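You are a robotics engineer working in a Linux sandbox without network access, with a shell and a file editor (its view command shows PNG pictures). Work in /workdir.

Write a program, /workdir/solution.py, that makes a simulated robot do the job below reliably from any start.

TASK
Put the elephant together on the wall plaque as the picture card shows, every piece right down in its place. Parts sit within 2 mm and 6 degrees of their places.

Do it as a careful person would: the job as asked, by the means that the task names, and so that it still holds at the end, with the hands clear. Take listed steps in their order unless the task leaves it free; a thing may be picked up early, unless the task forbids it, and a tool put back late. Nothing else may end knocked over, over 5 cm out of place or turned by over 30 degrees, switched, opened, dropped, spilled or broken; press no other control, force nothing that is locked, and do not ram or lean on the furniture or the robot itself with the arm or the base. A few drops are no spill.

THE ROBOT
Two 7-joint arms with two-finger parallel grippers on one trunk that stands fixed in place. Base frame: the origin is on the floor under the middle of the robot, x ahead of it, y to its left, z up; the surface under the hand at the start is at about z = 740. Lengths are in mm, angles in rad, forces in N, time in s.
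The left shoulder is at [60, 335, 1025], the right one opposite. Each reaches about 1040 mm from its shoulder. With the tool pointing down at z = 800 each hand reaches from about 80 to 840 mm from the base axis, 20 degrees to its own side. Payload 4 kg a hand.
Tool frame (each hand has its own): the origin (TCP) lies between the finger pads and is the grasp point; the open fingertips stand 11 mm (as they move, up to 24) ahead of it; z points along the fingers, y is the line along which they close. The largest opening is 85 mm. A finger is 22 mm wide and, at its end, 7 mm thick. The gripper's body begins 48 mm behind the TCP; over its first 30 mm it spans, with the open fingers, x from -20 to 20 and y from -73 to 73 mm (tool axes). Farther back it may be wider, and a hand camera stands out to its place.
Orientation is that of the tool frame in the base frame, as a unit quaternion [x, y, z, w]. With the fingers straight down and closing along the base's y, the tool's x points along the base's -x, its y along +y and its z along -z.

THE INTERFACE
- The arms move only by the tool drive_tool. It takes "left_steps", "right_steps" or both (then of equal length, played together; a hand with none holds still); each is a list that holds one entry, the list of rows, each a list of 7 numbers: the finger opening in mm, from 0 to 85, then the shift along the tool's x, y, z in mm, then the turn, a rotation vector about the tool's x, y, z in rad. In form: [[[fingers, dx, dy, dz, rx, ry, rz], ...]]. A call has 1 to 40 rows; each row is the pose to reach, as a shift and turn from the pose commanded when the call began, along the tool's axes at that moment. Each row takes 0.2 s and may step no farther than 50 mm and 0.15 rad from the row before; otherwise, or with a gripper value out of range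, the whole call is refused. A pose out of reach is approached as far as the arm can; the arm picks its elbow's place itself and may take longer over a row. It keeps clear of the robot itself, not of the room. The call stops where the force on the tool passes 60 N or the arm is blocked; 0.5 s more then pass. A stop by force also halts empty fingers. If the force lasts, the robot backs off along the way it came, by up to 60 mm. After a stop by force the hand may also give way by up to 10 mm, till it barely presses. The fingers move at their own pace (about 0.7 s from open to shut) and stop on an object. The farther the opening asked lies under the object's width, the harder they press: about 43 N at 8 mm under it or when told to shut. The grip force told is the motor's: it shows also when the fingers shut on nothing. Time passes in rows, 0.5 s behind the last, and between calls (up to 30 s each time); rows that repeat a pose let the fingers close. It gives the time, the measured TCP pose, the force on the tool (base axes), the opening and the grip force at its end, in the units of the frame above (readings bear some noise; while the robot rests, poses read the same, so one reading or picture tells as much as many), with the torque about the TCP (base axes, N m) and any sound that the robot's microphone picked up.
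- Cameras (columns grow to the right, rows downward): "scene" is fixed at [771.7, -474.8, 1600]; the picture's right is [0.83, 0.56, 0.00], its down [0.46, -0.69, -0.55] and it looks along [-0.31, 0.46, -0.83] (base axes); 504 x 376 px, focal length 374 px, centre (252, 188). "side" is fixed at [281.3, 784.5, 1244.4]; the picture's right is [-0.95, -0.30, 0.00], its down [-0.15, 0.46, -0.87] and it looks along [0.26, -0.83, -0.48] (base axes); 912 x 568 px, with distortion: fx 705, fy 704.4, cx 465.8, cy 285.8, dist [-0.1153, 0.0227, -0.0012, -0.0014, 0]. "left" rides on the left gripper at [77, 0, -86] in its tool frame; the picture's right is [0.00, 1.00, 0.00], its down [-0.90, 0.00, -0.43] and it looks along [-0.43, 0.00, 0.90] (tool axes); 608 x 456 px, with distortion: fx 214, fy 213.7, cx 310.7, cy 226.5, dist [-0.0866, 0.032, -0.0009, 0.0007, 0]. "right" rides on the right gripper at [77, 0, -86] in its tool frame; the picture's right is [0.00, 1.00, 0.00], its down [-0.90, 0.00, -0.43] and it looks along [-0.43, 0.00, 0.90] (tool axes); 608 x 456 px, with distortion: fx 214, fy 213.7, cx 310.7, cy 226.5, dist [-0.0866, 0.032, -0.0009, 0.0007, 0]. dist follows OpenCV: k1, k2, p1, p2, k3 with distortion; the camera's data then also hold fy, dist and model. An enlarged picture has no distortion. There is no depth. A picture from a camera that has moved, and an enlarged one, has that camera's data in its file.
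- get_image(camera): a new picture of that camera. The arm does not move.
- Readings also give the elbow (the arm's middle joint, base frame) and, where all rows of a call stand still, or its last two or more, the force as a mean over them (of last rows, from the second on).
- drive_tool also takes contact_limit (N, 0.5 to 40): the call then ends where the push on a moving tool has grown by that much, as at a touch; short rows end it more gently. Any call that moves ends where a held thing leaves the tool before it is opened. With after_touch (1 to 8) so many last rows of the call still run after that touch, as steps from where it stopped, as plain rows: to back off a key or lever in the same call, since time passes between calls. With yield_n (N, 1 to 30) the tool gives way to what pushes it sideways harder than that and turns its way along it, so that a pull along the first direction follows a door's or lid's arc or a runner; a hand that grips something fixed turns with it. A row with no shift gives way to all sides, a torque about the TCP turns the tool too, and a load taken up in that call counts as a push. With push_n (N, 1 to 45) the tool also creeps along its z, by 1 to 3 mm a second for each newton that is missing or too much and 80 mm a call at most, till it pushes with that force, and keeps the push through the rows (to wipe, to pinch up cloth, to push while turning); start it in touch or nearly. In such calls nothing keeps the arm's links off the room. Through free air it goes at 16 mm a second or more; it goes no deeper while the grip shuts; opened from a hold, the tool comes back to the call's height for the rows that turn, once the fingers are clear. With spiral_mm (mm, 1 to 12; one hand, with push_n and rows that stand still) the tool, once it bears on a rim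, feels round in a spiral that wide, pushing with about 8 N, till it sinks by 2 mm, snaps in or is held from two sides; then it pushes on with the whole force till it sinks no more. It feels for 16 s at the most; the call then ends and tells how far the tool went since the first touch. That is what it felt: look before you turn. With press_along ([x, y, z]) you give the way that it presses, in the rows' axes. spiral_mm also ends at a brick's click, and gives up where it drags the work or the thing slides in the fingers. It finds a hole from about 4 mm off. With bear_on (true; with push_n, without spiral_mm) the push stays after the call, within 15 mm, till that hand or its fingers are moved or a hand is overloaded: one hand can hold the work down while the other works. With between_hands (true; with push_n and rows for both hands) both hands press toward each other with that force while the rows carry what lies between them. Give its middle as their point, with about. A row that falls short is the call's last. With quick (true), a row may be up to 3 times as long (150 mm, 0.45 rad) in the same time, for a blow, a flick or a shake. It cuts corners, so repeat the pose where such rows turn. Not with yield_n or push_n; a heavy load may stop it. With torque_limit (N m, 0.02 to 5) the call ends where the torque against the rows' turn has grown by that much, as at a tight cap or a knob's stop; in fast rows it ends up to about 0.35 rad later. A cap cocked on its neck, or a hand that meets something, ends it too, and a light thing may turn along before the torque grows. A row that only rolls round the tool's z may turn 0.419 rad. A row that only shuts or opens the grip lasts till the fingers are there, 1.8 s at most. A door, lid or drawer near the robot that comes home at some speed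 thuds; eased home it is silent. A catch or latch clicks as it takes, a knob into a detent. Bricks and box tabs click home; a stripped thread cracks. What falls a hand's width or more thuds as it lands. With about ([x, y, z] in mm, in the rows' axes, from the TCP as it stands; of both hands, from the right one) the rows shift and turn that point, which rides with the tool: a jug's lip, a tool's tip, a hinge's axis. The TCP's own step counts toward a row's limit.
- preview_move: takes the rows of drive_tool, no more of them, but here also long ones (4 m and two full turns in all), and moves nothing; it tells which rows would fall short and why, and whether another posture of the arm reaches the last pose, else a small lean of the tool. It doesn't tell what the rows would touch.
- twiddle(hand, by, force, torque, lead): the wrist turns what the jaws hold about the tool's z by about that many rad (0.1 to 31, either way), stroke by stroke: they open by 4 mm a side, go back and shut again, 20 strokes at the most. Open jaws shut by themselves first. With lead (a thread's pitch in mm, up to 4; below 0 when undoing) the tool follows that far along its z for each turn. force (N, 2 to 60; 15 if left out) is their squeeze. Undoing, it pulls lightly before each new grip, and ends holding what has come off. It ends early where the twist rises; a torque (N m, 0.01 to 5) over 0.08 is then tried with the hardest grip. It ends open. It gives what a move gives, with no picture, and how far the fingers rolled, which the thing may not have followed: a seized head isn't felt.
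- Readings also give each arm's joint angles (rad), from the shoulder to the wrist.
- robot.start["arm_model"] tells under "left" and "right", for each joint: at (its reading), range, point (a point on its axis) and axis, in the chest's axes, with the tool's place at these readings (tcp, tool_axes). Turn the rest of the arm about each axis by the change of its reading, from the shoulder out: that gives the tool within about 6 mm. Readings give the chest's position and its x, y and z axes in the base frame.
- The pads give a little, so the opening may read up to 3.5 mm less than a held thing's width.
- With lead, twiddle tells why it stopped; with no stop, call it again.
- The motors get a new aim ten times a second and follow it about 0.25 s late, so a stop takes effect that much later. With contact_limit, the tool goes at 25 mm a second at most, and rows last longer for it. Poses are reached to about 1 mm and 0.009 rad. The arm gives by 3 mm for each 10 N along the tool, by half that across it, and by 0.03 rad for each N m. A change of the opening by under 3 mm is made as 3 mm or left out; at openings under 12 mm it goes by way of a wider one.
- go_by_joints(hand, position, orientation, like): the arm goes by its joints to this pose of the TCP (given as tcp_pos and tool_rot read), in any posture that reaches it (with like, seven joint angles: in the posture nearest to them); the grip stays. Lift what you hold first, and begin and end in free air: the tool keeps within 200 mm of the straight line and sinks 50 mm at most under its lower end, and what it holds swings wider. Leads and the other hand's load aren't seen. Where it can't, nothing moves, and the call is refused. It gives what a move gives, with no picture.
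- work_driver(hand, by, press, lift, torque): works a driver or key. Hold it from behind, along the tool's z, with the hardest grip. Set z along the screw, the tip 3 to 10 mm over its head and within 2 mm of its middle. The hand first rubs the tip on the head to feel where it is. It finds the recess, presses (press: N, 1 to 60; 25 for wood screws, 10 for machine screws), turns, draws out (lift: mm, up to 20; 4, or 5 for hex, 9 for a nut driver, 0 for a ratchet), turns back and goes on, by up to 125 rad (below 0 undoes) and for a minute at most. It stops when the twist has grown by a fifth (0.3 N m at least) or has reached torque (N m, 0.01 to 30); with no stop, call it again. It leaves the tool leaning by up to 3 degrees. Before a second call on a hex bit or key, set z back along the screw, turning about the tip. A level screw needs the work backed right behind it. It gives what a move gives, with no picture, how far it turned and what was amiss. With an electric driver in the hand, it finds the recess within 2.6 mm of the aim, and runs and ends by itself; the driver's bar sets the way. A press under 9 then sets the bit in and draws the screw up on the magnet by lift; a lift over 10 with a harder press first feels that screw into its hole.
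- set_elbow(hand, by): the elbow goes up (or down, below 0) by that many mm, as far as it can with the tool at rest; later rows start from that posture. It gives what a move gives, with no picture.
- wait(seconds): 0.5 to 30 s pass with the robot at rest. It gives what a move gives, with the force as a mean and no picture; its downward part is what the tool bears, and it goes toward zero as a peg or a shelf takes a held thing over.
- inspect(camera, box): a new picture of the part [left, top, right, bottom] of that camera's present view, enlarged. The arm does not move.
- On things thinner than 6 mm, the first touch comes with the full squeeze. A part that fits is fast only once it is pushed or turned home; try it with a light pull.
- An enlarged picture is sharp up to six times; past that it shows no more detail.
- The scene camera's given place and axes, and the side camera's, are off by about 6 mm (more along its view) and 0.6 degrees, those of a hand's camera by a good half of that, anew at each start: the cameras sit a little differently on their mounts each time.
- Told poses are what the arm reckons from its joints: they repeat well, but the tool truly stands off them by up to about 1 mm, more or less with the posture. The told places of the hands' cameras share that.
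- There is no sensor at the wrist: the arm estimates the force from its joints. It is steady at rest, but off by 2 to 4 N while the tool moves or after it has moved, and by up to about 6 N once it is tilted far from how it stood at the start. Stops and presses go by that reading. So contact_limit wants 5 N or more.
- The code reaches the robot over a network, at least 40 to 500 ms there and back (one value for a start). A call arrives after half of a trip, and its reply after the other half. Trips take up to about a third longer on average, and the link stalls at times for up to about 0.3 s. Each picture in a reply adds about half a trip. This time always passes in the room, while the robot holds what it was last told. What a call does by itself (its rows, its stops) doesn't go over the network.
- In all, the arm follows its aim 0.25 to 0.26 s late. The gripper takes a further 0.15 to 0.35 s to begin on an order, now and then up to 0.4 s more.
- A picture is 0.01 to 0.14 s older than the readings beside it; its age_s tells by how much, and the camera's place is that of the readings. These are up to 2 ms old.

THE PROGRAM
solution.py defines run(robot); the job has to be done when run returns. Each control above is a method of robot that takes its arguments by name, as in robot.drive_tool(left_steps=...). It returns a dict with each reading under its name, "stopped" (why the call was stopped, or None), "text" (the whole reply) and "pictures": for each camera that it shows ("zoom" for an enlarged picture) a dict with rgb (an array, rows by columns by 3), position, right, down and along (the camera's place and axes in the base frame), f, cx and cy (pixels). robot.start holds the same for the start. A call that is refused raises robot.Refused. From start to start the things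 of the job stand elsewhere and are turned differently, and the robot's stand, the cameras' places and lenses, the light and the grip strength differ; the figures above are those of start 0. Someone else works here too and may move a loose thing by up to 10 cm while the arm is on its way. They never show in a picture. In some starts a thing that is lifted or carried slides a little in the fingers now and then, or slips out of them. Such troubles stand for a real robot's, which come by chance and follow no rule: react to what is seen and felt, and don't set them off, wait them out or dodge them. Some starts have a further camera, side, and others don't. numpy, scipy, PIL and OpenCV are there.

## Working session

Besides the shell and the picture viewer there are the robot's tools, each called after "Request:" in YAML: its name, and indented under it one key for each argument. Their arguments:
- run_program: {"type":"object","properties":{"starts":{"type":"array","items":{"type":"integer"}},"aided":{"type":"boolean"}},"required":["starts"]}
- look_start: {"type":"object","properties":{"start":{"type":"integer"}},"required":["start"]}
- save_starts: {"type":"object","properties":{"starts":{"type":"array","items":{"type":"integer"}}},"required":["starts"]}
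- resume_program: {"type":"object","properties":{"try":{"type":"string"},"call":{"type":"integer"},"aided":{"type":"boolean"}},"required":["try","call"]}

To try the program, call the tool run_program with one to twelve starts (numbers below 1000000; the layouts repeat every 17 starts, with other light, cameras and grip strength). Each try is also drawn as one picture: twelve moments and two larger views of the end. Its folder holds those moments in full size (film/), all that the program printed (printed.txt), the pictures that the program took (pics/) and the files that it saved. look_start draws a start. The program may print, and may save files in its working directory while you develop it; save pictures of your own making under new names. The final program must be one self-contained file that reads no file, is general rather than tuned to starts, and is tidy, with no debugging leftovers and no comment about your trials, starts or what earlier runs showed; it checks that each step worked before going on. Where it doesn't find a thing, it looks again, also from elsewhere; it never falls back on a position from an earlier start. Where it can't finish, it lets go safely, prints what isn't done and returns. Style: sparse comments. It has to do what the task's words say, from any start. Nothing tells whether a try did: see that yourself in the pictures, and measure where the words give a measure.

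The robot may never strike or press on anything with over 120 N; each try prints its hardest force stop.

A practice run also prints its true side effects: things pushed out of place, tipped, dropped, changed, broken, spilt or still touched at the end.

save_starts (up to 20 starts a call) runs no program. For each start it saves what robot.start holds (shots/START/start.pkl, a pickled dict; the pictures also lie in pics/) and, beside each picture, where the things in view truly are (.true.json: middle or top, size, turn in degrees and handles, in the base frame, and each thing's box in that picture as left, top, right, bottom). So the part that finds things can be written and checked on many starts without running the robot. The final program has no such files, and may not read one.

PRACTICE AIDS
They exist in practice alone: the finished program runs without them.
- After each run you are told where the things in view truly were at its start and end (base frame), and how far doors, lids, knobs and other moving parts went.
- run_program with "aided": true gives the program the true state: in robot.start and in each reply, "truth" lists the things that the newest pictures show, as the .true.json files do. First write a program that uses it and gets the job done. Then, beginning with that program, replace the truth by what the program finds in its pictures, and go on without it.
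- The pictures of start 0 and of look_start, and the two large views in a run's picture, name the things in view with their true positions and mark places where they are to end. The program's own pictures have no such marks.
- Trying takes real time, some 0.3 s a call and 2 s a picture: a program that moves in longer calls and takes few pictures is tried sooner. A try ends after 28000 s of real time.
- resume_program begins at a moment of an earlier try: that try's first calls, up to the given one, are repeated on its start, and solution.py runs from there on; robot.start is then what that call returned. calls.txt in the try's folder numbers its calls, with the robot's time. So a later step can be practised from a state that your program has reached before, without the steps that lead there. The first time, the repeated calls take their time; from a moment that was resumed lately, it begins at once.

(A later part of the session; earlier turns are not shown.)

View /workdir/v/ov.png

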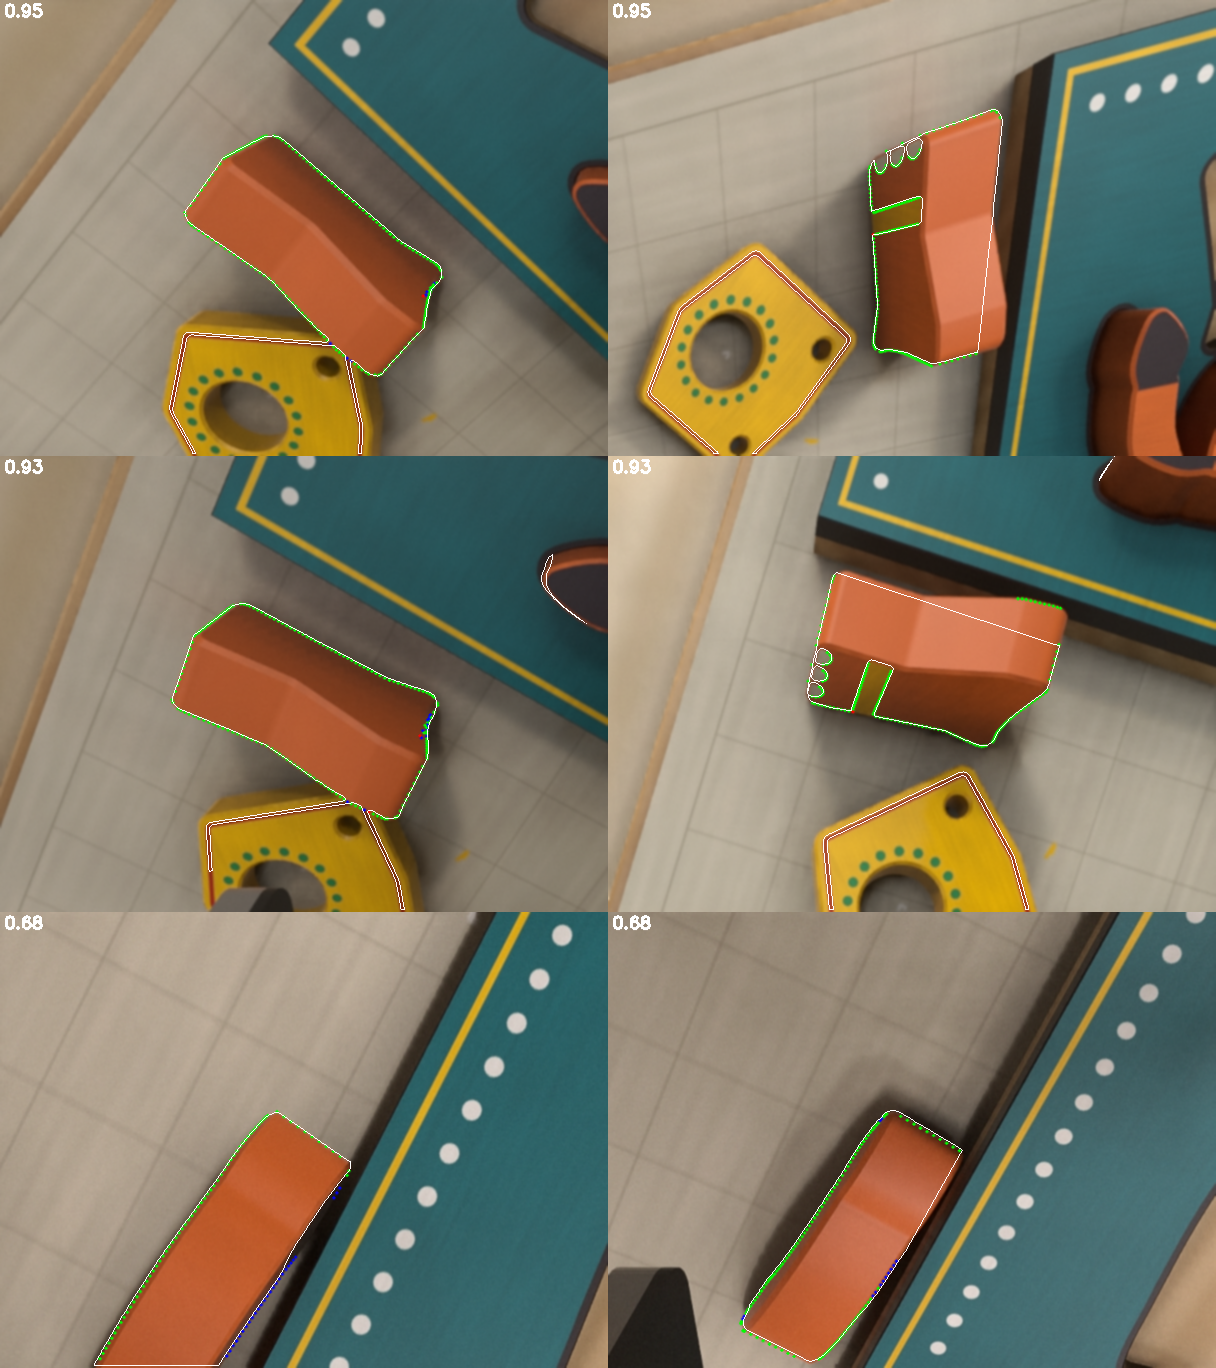

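```bash
cd /workdir && wc -l src/* && cat src/a_head.py && cat src/b_models.py
```

```text
  145 src/a_head.py
  204 src/b_models.py
  238 src/c_vision.py
  202 src/d_arm.py
  725 src/e_job.py
   76 src/shapes.txt
   89 src/z_dev.py
   36 src/z_drop.py
   32 src/z_exp.py
 1747 total
"""Put the elephant together on the wall plaque.

The hand cameras fit the known shapes of the plaque and the pieces to the pictures. Each piece
is gripped so that the fingers are free where it lies and where it goes, measured again in the
hand, lowered by touch and checked after it is let go. A piece that cannot go straight to its
place is first set down on the board. Poses are 4 x 4 matrices; lengths are in mm.
"""
import contextlib
import itertools
import math
from collections import Counter, namedtuple

import cv2
import numpy as np
from scipy.ndimage import gaussian_filter1d
from scipy.optimize import least_squares
from scipy.spatial.transform import Rotation

# Outlines and paint of the finished elephant: x,y from the middle of the plaque's face.
@SHAPES@
TABLE_Z = 740.0
PLAQUE_SIZE = np.array([250.0, 180.0])
BOARD_Z, BOARD_X, BOARD_Y = -12.0, (-340, 340), (-115, 215)  # from the plaque's face
BOARD_THICKNESS = 8.0
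CARD_FOOT, CARD_SLOPE, CARD_MARGIN = 228.0, 1.73, 70.0
RIM_WIDTH, CHAMFER, PEG_HEIGHT = 2.2, 1.0, 10.5
DOT_RING = 13.5  # green dots round the socket of the boss
CARRY_HEIGHT = 33.0
LEAN = 0.82
SETTLING_ROWS = 3

CAMERA_AT = np.array([77.0, 0.0, -86.3])
CAMERA_AXES = np.array([[0, 1, 0], [-0.9026, 0, -0.4305], [-0.4305, 0, 0.9026]]).T
WRIST_LENGTH, WRIST_REACH = 309.5, 720.0
GOOD_FIT, SURE_FIT = 0.6, 0.87
ATTEMPTS, ROUNDS = 10, 3
UP = np.array([0.0, 0.0, 1.0])
RECTANGLE = np.array([(-1, -1), (1, -1), (1, 1), (-1, 1)]) / 2


# ---------------------------------------------------------------- geometry

def pose(at=(0, 0, 0), turn=(0, 0, 0)):
    T = np.eye(4)
    T[:3, :3] = turn if np.ndim(turn) == 2 else cv2.Rodrigues(np.array(turn, float))[0]
    T[:3, 3] = at
    return T


def twist(T):
    return np.r_[T[:3, 3], Rotation.from_matrix(T[:3, :3]).as_rotvec()]


def apply(T, points):
    return np.asarray(points, float) @ T[:3, :3].T + T[:3, 3]


def lifted(T, height):
    return pose(height * UP) @ T


def tilt(T):
    return math.acos(np.clip(T[2, 2], -1, 1))


def unit(v):
    return v / np.maximum(np.linalg.norm(v, axis=-1, keepdims=True), 1e-9)


def at_height(xy, z):
    return np.column_stack([xy, np.broadcast_to(z, len(xy))])


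def grid(xs, ys, zs):
    return np.array(list(itertools.product(xs, ys, zs)), float)


def points(name):
    return np.array([pair.split(",") for pair in SHAPES[name].split()], float)


def circle(centre, radius, count=48):
    angle = np.arange(count) * 2 * math.pi / count
    return np.add(centre, radius * np.c_[np.cos(angle), np.sin(angle)])


def patch(point, radius):
    return at_height(circle(point[:2], radius, 24), point[2])


def ring(polygon, spacing=1.0):
    """Evenly spaced points round a polygon, with their outward normals."""
    closed = np.vstack([polygon, polygon[:1]])
    run = np.r_[0, np.cumsum(np.linalg.norm(np.diff(closed, axis=0), axis=1))]
    steps = np.linspace(0, run[-1], max(8, round(run[-1] / spacing)), endpoint=False)
    xy = np.c_[np.interp(steps, run, closed[:, 0]), np.interp(steps, run, closed[:, 1])]
    along = unit(np.roll(xy, -1, 0) - np.roll(xy, 1, 0))
    return xy, np.c_[along[:, 1], -along[:, 0]]


def depth_in(polygon, xy):
    contour = polygon.astype(np.float32)
    return np.array([cv2.pointPolygonTest(contour, (float(x), float(y)), True) for x, y in xy])


def fill(canvas, pixels, value=1):
    corners = np.round(np.clip(pixels, -2e4, 2e4) * 8).astype(np.int32)
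    cv2.fillPoly(canvas, [corners], value, shift=3)


def lookup(canvas, pixels):
    column, row = np.round(pixels).astype(int).T
    return canvas[row.clip(0, canvas.shape[0] - 1), column.clip(0, canvas.shape[1] - 1)]


def tool_pose(at, yaw, lean=(0, 0, 0)):
    return pose(at, lean) @ pose(turn=yaw * UP) @ np.diag([-1.0, 1.0, -1.0, 1.0])


def yaw_and_lean(T):
    lean = unit(np.array([T[1, 2], -T[0, 2], 0])) * (math.pi - tilt(T))
    x = pose(turn=-lean)[:3, :3] @ T[:3, 0]
    return math.atan2(-x[1], -x[0]), lean


def fingertip(opening):
    """How far the fingertips stand ahead of the TCP; the linkage swings them."""
    return math.sqrt(57.5 ** 2 - (opening / 2 - 5.5) ** 2) - 33


FINGER = np.vstack([grid(np.linspace(-half, half, 5), np.linspace(0.5, thick, 3), [-back])
                    for back, half, thick in ((0, 11, 7), (7, 11, 11), (18, 11, 15), (38, 16, 24))])
HAND = np.vstack([grid((-20, 0, 20), np.linspace(-73, 73, 9), [-48]),
                  at_height(circle((0, 0), 48, 12), -85), at_height(circle((0, 0), 50, 12), -250),
                  grid((55, 77, 100), (-24, 0, 24), (-72, -110)), grid([95], (-45, 45), [-185])])


def finger_points(opening, side):
    return (FINGER + [0, opening / 2, fingertip(opening)]) * [1, side, 1]


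def gripper_points(opening):
    return np.vstack([finger_points(opening, 1), finger_points(opening, -1), HAND])


# ---------------------------------------------------------------- the things

# Points on boundaries of a thing's own colour: place, direction along and out, and the width of
# the mark that they belong to.
Edges = namedtuple("Edges", "at along out size")
Grasp = namedtuple("Grasp", "cost tool width")


def flat_edges(xy, normals, z, size):
    out = at_height(normals, 0)
    return Edges(at_height(xy, z), np.cross(UP, out), out, np.full(len(xy), float(size)))


def join(parts):
    return Edges(*map(np.concatenate, zip(*parts)))


def select(edges, keep):
    return Edges(*(field[keep] for field in edges))


class Piece:
    """A painted prism. Its frame is in the middle of its underside, with the plaque's axes.

    pinches are (x, y, closing direction in degrees, cost). The piece rests at z = floor and is
    guided by its recess, pegs or socket over the last `entry` mm.
    """

    def __init__(self, name, pinches, outline=None, colour="orange", height=17.0, floor=-6.0,
                 entry=6.0, base=None, paint=(), pegs=()):
        outline = points(name) if outline is None else outline
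        moments = cv2.moments(outline.astype(np.float32))
        centre = np.array([moments["m10"], moments["m01"]]) / moments["m00"]
        self.name, self.colour, self.height = name, colour, height
        self.entry, self.base = entry, base
        self.home = pose((*centre, floor))
        self.area = moments["m00"]
        self.outline, self.normals = ring(outline - centre)
        self.round = np.ptp(np.linalg.norm(self.outline, axis=1)) < 0.5
        self.broad = (self.outline @ circle((0, 0), 1).T).max(0).min() > 0.6 * height
        self.paint = [(kind, mark - centre) for kind, mark in paint]
        self.pegs = [circle(peg - centre, 2.5, 8) for peg in pegs]
        self.points = np.vstack([at_height(self.outline[::3], z) for z in (0, height)])
        self.middle = pose(UP * height / 2)
        self.marks = []
        for kind, mark in self.paint:
            xy, normals = ring(mark, 0.7 if self.round else 1.0)
            inner = depth_in(self.outline, xy) > 1.6
            if kind != "hole":
                size = min(cv2.minAreaRect(mark.astype(np.float32))[1])
                self.marks.append(flat_edges(xy[inner], -normals[inner], height, size))
        self.grasps = [grasp for pinch in pinches for grasp in self.grasps_at(*pinch)]
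        self.grasps += self.face_grasps()
        self.pose, self.seated = None, False

    def centre(self, T=None):
        return ((self.pose if T is None else T) @ self.middle)[:3, 3]

    def attitudes(self, upset):
        """Turns in which the piece may lie, each with the height of its middle over the support."""
        def angles(count):
            return np.arange(count) * 2 * math.pi / count

        leans = [(0, 0, 0)]
        if upset:
            leans += [(math.pi, 0, 0)] + [
                (lean * math.cos(way), lean * math.sin(way), 0)
                for lean in (0.35, 0.7, 1.15, math.pi / 2, 2.0)
                for way in angles(1 if self.round else 12)]
        for lean in leans:
            turn = pose(turn=lean)
            height = -apply(turn, self.points - self.middle[:3, 3])[:, 2].min()
            for yaw in angles(1 if self.round and abs(turn[2, 2]) > 0.99 else 24 if upset else 60):
                yield pose(turn=yaw * UP) @ turn, height

    def edges(self, eye):
        """Silhouette and paint edges as seen from a point in the piece's frame."""
        h, c, out = self.height, CHAMFER, at_height(self.normals, 0)
        corners = np.array([(-c, h), (0, h - c), (0, c), (-c, 0)])
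        faces = unit(np.array([(0, 1), (1, 1), (1, 0), (1, -1), (0, -1.0)]))
        seen_from = at_height(((eye[:2] - self.outline) * self.normals).sum(1)[:, None], eye[2])
        facing = seen_from @ faces.T > (corners[[0, 0, 1, 2, 3]] * faces).sum(1)
        parts = list(self.marks) if eye[2] > h + 0.3 * np.linalg.norm(eye[:2]) else []
        for k, (inset, z) in enumerate(corners):
            rim = flat_edges(self.outline + inset * self.normals, self.normals, z, np.inf)
            across, upward = faces[k] + faces[k + 1]
            rim = rim._replace(out=unit(across * out + upward * UP))
            parts.append(select(rim, facing[:, k] != facing[:, k + 1]))
        for i in np.flatnonzero(facing[:, 2] != np.roll(facing[:, 2], 1)):
            line = grid(self.outline[i, :1], self.outline[i, 1:], np.arange(2.5, h - 2, 1.5))
            parts.append(Edges(line, 0 * line + UP, 0 * line + out[i], np.full(len(line), np.inf)))
        edges = join(parts)
        if self.round:
            behind_mirror = unit(edges.at[:, :2]) @ unit(eye - h * UP)[:2] < -0.12
            return select(edges, ~behind_mirror | (edges.at[:, 2] < h - c))
        return edges

    def draw(self, canvas, view, T):
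        eye = apply(np.linalg.inv(T), view.eye)
        low, high = (view.project(apply(T, at_height(self.outline, z))) for z in (0, self.height))
        facing = ((eye[:2] - self.outline) * self.normals).sum(1) > 0
        cuts = np.flatnonzero(facing != np.roll(facing, 1))
        for first, last in zip(cuts, np.roll(cuts, -1)):
            wall = np.arange(first, first + (last - first) % len(low) + 1) % len(low)
            fill(canvas, np.vstack([low[wall], high[wall[::-1]]]))
        fill(canvas, low)
        fill(canvas, high)

    def labels(self, view, T, shape):
        """A picture of the piece: 1 for its own colour, 2 for yellow paint, 3 for other marks."""
        canvas = np.zeros(shape, np.uint8)
        self.draw(canvas, view, T)
        if apply(np.linalg.inv(T), view.eye)[2] > self.height:
            for kind, mark in self.paint:
                if np.ptp(mark[:, 0]) > 4:
                    fill(canvas, view.project(apply(T, at_height(mark, self.height))),
                         2 if kind == "yellow" else 3)
        return canvas

    def grasps_at(self, x, y, direction, cost):
        """Tool poses that close on the outline near a point; the steep ones can turn it over."""
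        middle = pose((x - self.home[0, 3], y - self.home[1, 3], 0),
                      math.radians(direction - 90) * UP)
        along, across = ((self.outline - middle[:2, 3]) @ middle[:2, :2]).T
        across = across[np.abs(along) <= 11]
        middle, width = middle @ pose((0, (across.min() + across.max()) / 2, 0)), np.ptp(across)
        free = self.entry + 2 if self.height > self.entry else 2
        # Pitch, height of the fingertips' middle, how far they reach past the point, and cost.
        ways = [(0, free, 0, 0), (0, self.height - 5.5, 0, 1.5), (0.15, free + 1.1, 0, 1.5),
                (0.3, free + 2.8, 0, 3), (0.7, 10, 0, 6), (0.7, 11, -3, 7),
                (math.pi / 2, self.height / 2, 4, 6), (math.pi - 0.7, self.height - 10, 0, 6)]
        for (size, z, past, extra), yaw in itertools.product(ways, (0, math.pi)):
            for pitch in {size, -size}:
                tips = middle @ tool_pose(z * UP, yaw) @ pose(turn=(0, pitch, 0))
                yield Grasp(cost + extra, tips @ pose((past - fingertip(width - 1)) * UP), width)

    def face_grasps(self):
        """Tool poses that close on the two faces, for a piece that lies on its side."""
        for down, side in itertools.product(at_height(circle((0, 0), 1, 24), 0), (UP, -UP)):
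            axes = pose(self.middle[:3, 3], np.transpose([np.cross(side, down), side, down]))
            along, _, depth = (at_height(self.outline, 0) @ axes[:3, :3]).T
            first = depth[np.abs(along) < 6].min()
            tips = max(first + 7, min(first + 14, depth.max() - 12))
            yield Grasp(2 if self.broad else 9, axes @ pose((tips - fingertip(self.height)) * UP),
                        self.height)


def elephant():
    """The pieces in the order in which they go on; the slim ones need room for the fingers."""
    def dots(centres, radius, kind="mark"):
        return [(kind, circle(centre, radius, 24)) for centre in centres]

    def leg(side, pinches):
        return Piece(side + " leg", pinches, paint=[("yellow", points(side + " band")),
                                                    *dots(points(side + " toes"), 2.8)])

    tail = Piece("tail", [(91, 4, 17, 0), (93, -6, 10, 0.5), (85, 16, 30, 1), (94, -14, 7, 2),
                          (85, 2, 113, 3), (88, 3, 113, 3.5), (91, 4, 113, 4)],
                 paint=[("mark", points("tuft"))])
    trunk = Piece("trunk", [(-102, 37, -10, 0), (-101, 44, -2, 1)])
    head = Piece("head", [(-49.3, 29, angle, 0) for angle in range(2, 180, 20)],
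                 pegs=points("head pegs"), paint=[("yellow", points("cap")), ("mark", points("eye")),
                                                  *dots(points("cap dots"), 1.2)])
    body = Piece("body", [(23, 16, 90, 0), (34, 16, 90, 1), (10, 16, 91, 1)],
                 pegs=points("body pegs"))
    front = leg("front", [(-11, -40, -1, 0), (-11, -46, -1, 1), (-11, -39, 88, 2)])
    hind = leg("hind", [(65, -44, 20, 0), (67, -50, 19, 1), (63, -38, 100, 2)])
    on_pegs = dict(height=10.0, floor=11.0, entry=PEG_HEIGHT)
    ear = Piece("ear", [(-33.5, 28, 7, 0), (-33.5, 23, 2, 1), (-35, 25, 93, 3)], colour="red",
                paint=dots(points("ear dots"), 0.9) + dots(points("head pegs"), 2.9, "hole"),
                base=head, **on_pegs)
    socket = (25.0, 13.0)
    cloth = Piece("saddle cloth", [(25, 21, 0, 0), (25, 13, 0, 1), (25, 29, 0, 1), (25, 19, 90, 3)],
                  paint=dots(circle(socket, DOT_RING, 18), 1.24) + dots([socket], 10.4, "hole")
                  + dots(points("body pegs"), 2.9, "hole"), colour="yellow", base=body, **on_pegs)
    boss = Piece("mirror boss", [(*socket, angle, 0) for angle in range(0, 180, 15)],
                 outline=circle(socket, 10), colour="green", height=19.0, floor=11.0, entry=10.0,
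                 base=cloth, paint=dots([socket], 7.6))
    return [tail, trunk, head, body, front, hind, ear, cloth, boss]


class Plaque:
    """The plaque's face, known by its border, the rims of its recesses and two rows of dots."""
    name, colour = "plaque", "teal"
    outline, height, pegs, round = RECTANGLE * PLAQUE_SIZE, 0.0, (), False

    def __init__(self, pieces):
        recesses = [(p.outline + p.home[:2, 3] + RIM_WIDTH * p.normals, p.normals)
                    for p in pieces if p.base is None]
        not_teal = [rim for rim, _ in recesses] + [points("painted legs")]
        parts = [flat_edges(*ring(RECTANGLE * (PLAQUE_SIZE - 0.3), 4.0), 0, np.inf)]
        for rim, normals in recesses:
            keep = np.all([depth_in(other, rim + 2 * normals) < 0 for other in not_teal], 0)
            parts.append(flat_edges(rim[keep][::2], -normals[keep][::2], 0, np.inf))
        for centre in itertools.product(np.linspace(-113, 113, 29), (-78, 78)):
            xy, normals = ring(circle(centre, 1.75), 1.5)
            parts.append(flat_edges(xy, -normals, 0, 3.5))
        self.all_edges = join(parts)
        self.pose = None

    def edges(self, eye):
        return self.all_edges
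```

```bash
cd /workdir && cat src/c_vision.py
```

```text
# ---------------------------------------------------------------- seeing

def has_colour(rgb, colour):
    log = np.log(rgb + 8.0)
    a, b = log[..., 0] - log[..., 1], log[..., 1] - log[..., 2]
    warm = (a - 0.4 * b > 0.16) & (a > 0.3) & (rgb[..., 0] - rgb[..., 1] > 18)
    if colour == "orange":
        overexposed = (rgb[..., 0] > 238) & (a > 0.1) & (b > 0.38) & (b < 0.55 + a)
        return warm | overexposed
    if colour == "red":
        return warm & ((b < 0.3 * a) | (a - 0.45 * b > 0.6))
    if colour == "yellow":
        return (b > 0.72) & (a > -0.1) & (a < 0.45 * b)
    if colour == "green":
        return (a < -0.15) & (b > 0.12 - 0.2 * a)
    return (a < -0.15) & (b < 0.12 - 0.2 * a)


# A view, with masks of the gripper and of things that have the sought colour, and what is about.
Sight = namedtuple("Sight", "view gripper alike relief")


class View:
    """An undistorted picture, the camera's pose, and the gripper that shows in it."""

    def __init__(self, rgb, focal, centre, camera, tool, opening):
        self.rgb, self.focal, self.centre = rgb, focal, np.asarray(centre, float)
        self.camera, self.tool, self.opening = camera, tool, opening

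    @property
    def eye(self):
        return self.camera[:3, 3]

    def moved(self, T):
        return View(self.rgb, self.focal, self.centre, T @ self.camera, T @ self.tool, self.opening)

    def project(self, world):
        local = (world - self.eye) @ self.camera[:3, :3]
        return local[..., :2] / np.maximum(local[..., 2:], 5) * self.focal + self.centre

    def ground(self, pixel, z):
        ray = (pixel - self.centre) / self.focal @ self.camera[:3, :2].T + self.camera[:3, 2]
        return self.eye + ray * (z - self.eye[2]) / np.minimum(ray[..., 2:], -1e-3)

    def scale(self, point):
        return self.focal / max((point - self.eye) @ self.camera[:3, 2], 5)

    def contains(self, pixels, margin):
        size = np.array(self.rgb.shape[1::-1])
        return np.all((pixels > margin) & (pixels < size - 1 - margin), -1)

    def blank(self):
        return np.zeros(self.rgb.shape[:2], np.uint8)

    def gripper_mask(self):
        mask = self.blank()
        parts = [np.vstack([finger_points(self.opening, side), grid((-18, 18), [30 * side], [-48])])
                 for side in (1, -1)]
        for part in parts + [grid((-20, 20), (-73, 73), (-48, -60))]:
            pixels = self.project(apply(self.tool, part)).astype(np.float32)
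            fill(mask, cv2.convexHull(pixels)[:, 0])
        return grow(mask, self.focal / 70)

    def cut(self, corner, size, factor):
        """A rescaled part of this view, and the matrix that cuts it out."""
        warp = np.c_[factor * np.eye(2), -factor * np.asarray(corner)]
        smooth = cv2.GaussianBlur(self.rgb, (0, 0), 0.35 / factor)
        rgb = cv2.warpAffine(smooth, warp, tuple(int(v * factor) for v in size))
        return View(rgb, self.focal * factor, (self.centre - corner) * factor, self.camera,
                    self.tool, self.opening), warp


def grow(mask, radius):
    width = 2 * max(1, round(radius)) + 1
    return cv2.dilate(mask, cv2.getStructuringElement(cv2.MORPH_ELLIPSE, (width, width)))


def edge_offsets(view, colour, pixels, normals, scale, reach):
    """How far along each normal the colour really ends, in pixels; nan where it does not."""
    step = max(0.4, 0.1 * scale)
    inner = round(max(scale, 3) / step)
    outer = round(max(1.2 * scale, 0.65 * reach * scale, 3.5) / step)
    span = round(max(reach * scale, 2.5) / step)
    ticks = np.arange(-span - 2 * inner, span + inner + outer + 1)
    where = (pixels[:, None] + ticks[:, None] * step * normals[:, None]).astype(np.float32)
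    profile = cv2.remap(view.rgb, where[..., 0], where[..., 1], cv2.INTER_LINEAR,
                        borderMode=cv2.BORDER_REPLICATE)
    total = np.cumsum(has_colour(profile, colour), 1)
    k = np.arange(-span, span + 1) + span + 2 * inner
    drop = (total[:, k] - total[:, k - inner]) / inner - (total[:, k + outer] - total[:, k]) / outer
    best = np.argmax(drop - 0.2 * np.abs(ticks[k]) / span, 1)
    rows, rough = np.arange(len(pixels))[:, None], k[best][:, None]

    # Sharpen on the part of the inner colour that light and shade outside cannot change.
    inside = profile[rows, rough - np.arange(inner // 2, inner + inner // 2)].mean(1)
    outside = unit(profile[rows, rough + np.arange(inner // 2, outer + 1)].mean(1) + 1)
    weights = unit(inside - (inside * outside).sum(1, keepdims=True) * outside)
    signal = (profile * weights[:, None]).sum(2)
    fall = -gaussian_filter1d(signal, max(0.7 / step, 1.5), axis=1, order=1)
    near = np.arange(-inner, inner // 2 + 1)
    window = fall[rows, rough + near]
    peak = np.maximum(window - 0.6 * window.max(1, keepdims=True), 0) + 1e-9
    offsets = (ticks[rough[:, 0]] + (peak * near).sum(1) / peak.sum(1)) * step
    return np.where(drop[rows[:, 0], best] > 0.45, offsets, np.nan)


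def match_edges(thing, T, sight, reach):
    """Visible model edges with their picture normals and the pixels at which they are found."""
    view, gripper, alike, relief = sight
    edges = thing.edges(apply(np.linalg.inv(T), view.eye))
    world = apply(T, edges.at)
    pixels = view.project(world)
    scale = view.scale(T[:3, 3])
    along = unit(view.project(apply(T, edges.at + 0.1 * edges.along)) - pixels)
    normals = np.c_[along[:, 1], -along[:, 0]]
    outward = view.project(apply(T, edges.at + 0.1 * edges.out)) - pixels
    normals *= np.sign((outward * normals).sum(1, keepdims=True))
    keep = view.contains(pixels, 8) & (lookup(gripper, pixels) == 0)
    keep &= ~relief.hides(world, view.eye)
    keep &= (edges.size * scale > 5) & (edges.size > 1.5 * reach)
    if isinstance(thing, Piece):
        label = thing.labels(view, T, alike.shape)
        beyond = lookup(alike | label, pixels + normals * (2 * scale + 1))
        keep &= np.isfinite(edges.size) | (beyond == 0)
        keep &= lookup(label, pixels - normals * max(1.3 * scale, 3)) == 1
    at, pixels, normals = edges.at[keep], pixels[keep], normals[keep]
    offsets = edge_offsets(view, thing.colour, pixels, normals, scale, reach) if len(at) else at[:, 0]
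    return at, normals, pixels + offsets[:, None] * normals, scale


def fit(thing, start, sights, spread, reach, frame=None):
    """Fit a pose to the edges in the sights; gives it and the share of the edges that agree.

    spread is the doubt in start, as shifts and turns in frame (by default the thing's own), and
    reach is how far off an edge is looked for.
    """
    frame = start if frame is None else frame
    local = np.linalg.inv(frame) @ start
    prior = np.diag(1 / np.square(spread))
    if thing.round:
        prior[3:, 3:] += 1e7 * np.outer(local[:3, 2], local[:3, 2])
    moved = frame
    for span in [reach, reach, max(reach * 0.7, 1), max(reach * 0.45, 1), 1.2, 1.0, 0.9]:
        matches = [(sight.view, *match_edges(thing, moved @ local, sight, span)) for sight in sights]
        for _ in range(3):
            hessian, gradient = prior.copy(), prior @ twist(np.linalg.inv(frame) @ moved)
            agree = []
            for view, at, normals, found, scale in matches:
                at = apply(local, at)
                to_camera = np.linalg.inv(view.camera) @ moved
                seen = apply(to_camera, at)
                rays = seen[:, :2] / seen[:, 2:]
                error = ((rays * view.focal + view.centre - found) * normals).sum(1)
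                error = np.nan_to_num(error, nan=1e4)
                slope = np.c_[normals, -(normals * rays).sum(1)] * view.focal / seen[:, 2:]
                slope = slope @ to_camera[:3, :3]
                jacobian = np.c_[slope, np.cross(at, slope)]
                noise = math.hypot(0.3, 0.12 * scale)
                limit = max(3 * noise, span * scale * (1.2 if span > 1.5 else 0.5))
                weight = 0.3 / noise ** 2 * np.maximum(1 - (error / limit) ** 2, 0) ** 2
                hessian += jacobian.T @ (jacobian * weight[:, None])
                gradient += jacobian.T @ (weight * error)
                agree.append(np.sum(np.abs(error) < 3 * noise) / max(len(error), 30))
            step = -np.linalg.solve(hessian, gradient)
            moved = moved @ pose(step[:3], step[3:])
    return moved @ local, min(agree)


def template(piece, T, view, size):
    """Weights for (own colour, maybe own colour, yellow) pixels, and the pixel of the origin."""
    shift = size / 2 - view.project(piece.centre(T))
    view = View(None, view.focal, view.centre + shift, view.camera, None, None)
    label = piece.labels(view, T, (size, size))
    halo = (grow(label, 3) > 0) & (label == 0)
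    x, y, w, h = cv2.boundingRect(halo.astype(np.uint8))
    weights = np.dstack([-1.0 * halo - 1.5 * (label > 1), label == 1, 2.0 * (label == 2)])
    weights = weights[y:y + h, x:x + w].astype(np.float32)
    return weights / np.maximum(weights, 0).sum(), size / 2 - np.array([x, y])


def covered(sight):
    return (sight.gripper | grow(sight.alike, sight.view.focal / 150)) > 0


def patches(piece, sight):
    """Patches that might be the piece, as their border pixels and the height that they lie on."""
    view = sight.view
    own = (has_colour(view.rgb, piece.colour) & ~covered(sight)).astype(np.uint8)
    own = grow(cv2.morphologyEx(own, cv2.MORPH_OPEN, np.ones((2, 2), np.uint8)), view.focal / 150)
    for contour in cv2.findContours(own, cv2.RETR_EXTERNAL, cv2.CHAIN_APPROX_NONE)[0]:
        border = contour[:, 0]
        support = sight.relief.support(view.ground(border.mean(0), TABLE_Z + 25))
        if support is not None:
            scale = view.scale(view.ground(border.mean(0), support))
            if (cv2.contourArea(contour) > 0.3 * piece.area * scale ** 2
                    and np.ptp(border, 0).max() < 260 * scale):
                yield border, support


def candidates(piece, sight, upset):
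    """Rough poses of a piece on the patches of its colour, as (score, pose), best first."""
    view, unknown, found = sight.view, covered(sight), []
    for border, support in patches(piece, sight):
        middle = border.mean(0)
        scale = view.scale(view.ground(middle, support + piece.height / 2))
        margin = (12 + 0.4 * np.abs(piece.outline).max()) * scale
        factor = (1.6 if piece.round else 0.8) / scale
        part, warp = view.cut(border.min(0) - margin, np.ptp(border, 0) + 2 * margin, factor)
        hidden = cv2.warpAffine(unknown.astype(np.uint8), warp, part.rgb.shape[1::-1]) > 0
        sure = has_colour(part.rgb, piece.colour) & ~hidden
        layers = np.dstack([sure, sure + 0.6 * hidden, has_colour(part.rgb, "yellow")])
        layers = layers.astype(np.float32)
        scored = []
        for turn, height in piece.attitudes(upset):
            place = pose(view.ground(middle, support + height)) @ turn @ np.linalg.inv(piece.middle)
            weights, origin = template(piece, place, part, 130)
            if np.all(np.less_equal(weights.shape, layers.shape)):
                _, score, _, corner = cv2.minMaxLoc(cv2.matchTemplate(layers, weights, cv2.TM_CCORR))
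                place[:3, 3] += part.ground(corner + origin, support + height) - piece.centre(place)
                scored.append((score, place))
        found += sorted(scored, key=lambda entry: -entry[0])[:14 if upset else 1]
    return sorted((entry for entry in found if entry[0] > 0.4), key=lambda entry: -entry[0])


def plaque_guesses(view):
    """Poses of teal rectangles of the plaque's size, either way round."""
    z = TABLE_Z + BOARD_THICKNESS - BOARD_Z
    teal = has_colour(view.rgb, "teal").astype(np.uint8)
    teal = cv2.morphologyEx(teal, cv2.MORPH_OPEN, np.ones((2, 2), np.uint8))
    teal = cv2.morphologyEx(teal, cv2.MORPH_CLOSE, np.ones((5, 5), np.uint8))
    for contour in cv2.findContours(teal, cv2.RETR_EXTERNAL, cv2.CHAIN_APPROX_SIMPLE)[0]:
        flat = view.ground(contour[:, 0], z)[:, :2].astype(np.float32)
        centre, size, angle = cv2.minAreaRect(flat)
        if np.allclose(sorted(size, reverse=True), PLAQUE_SIZE, rtol=0.15):
            yaw = math.radians(angle + (90 if size[0] < size[1] else 0))
            yield from (pose((*centre, z), (yaw + half) * UP) for half in (0, math.pi))
```

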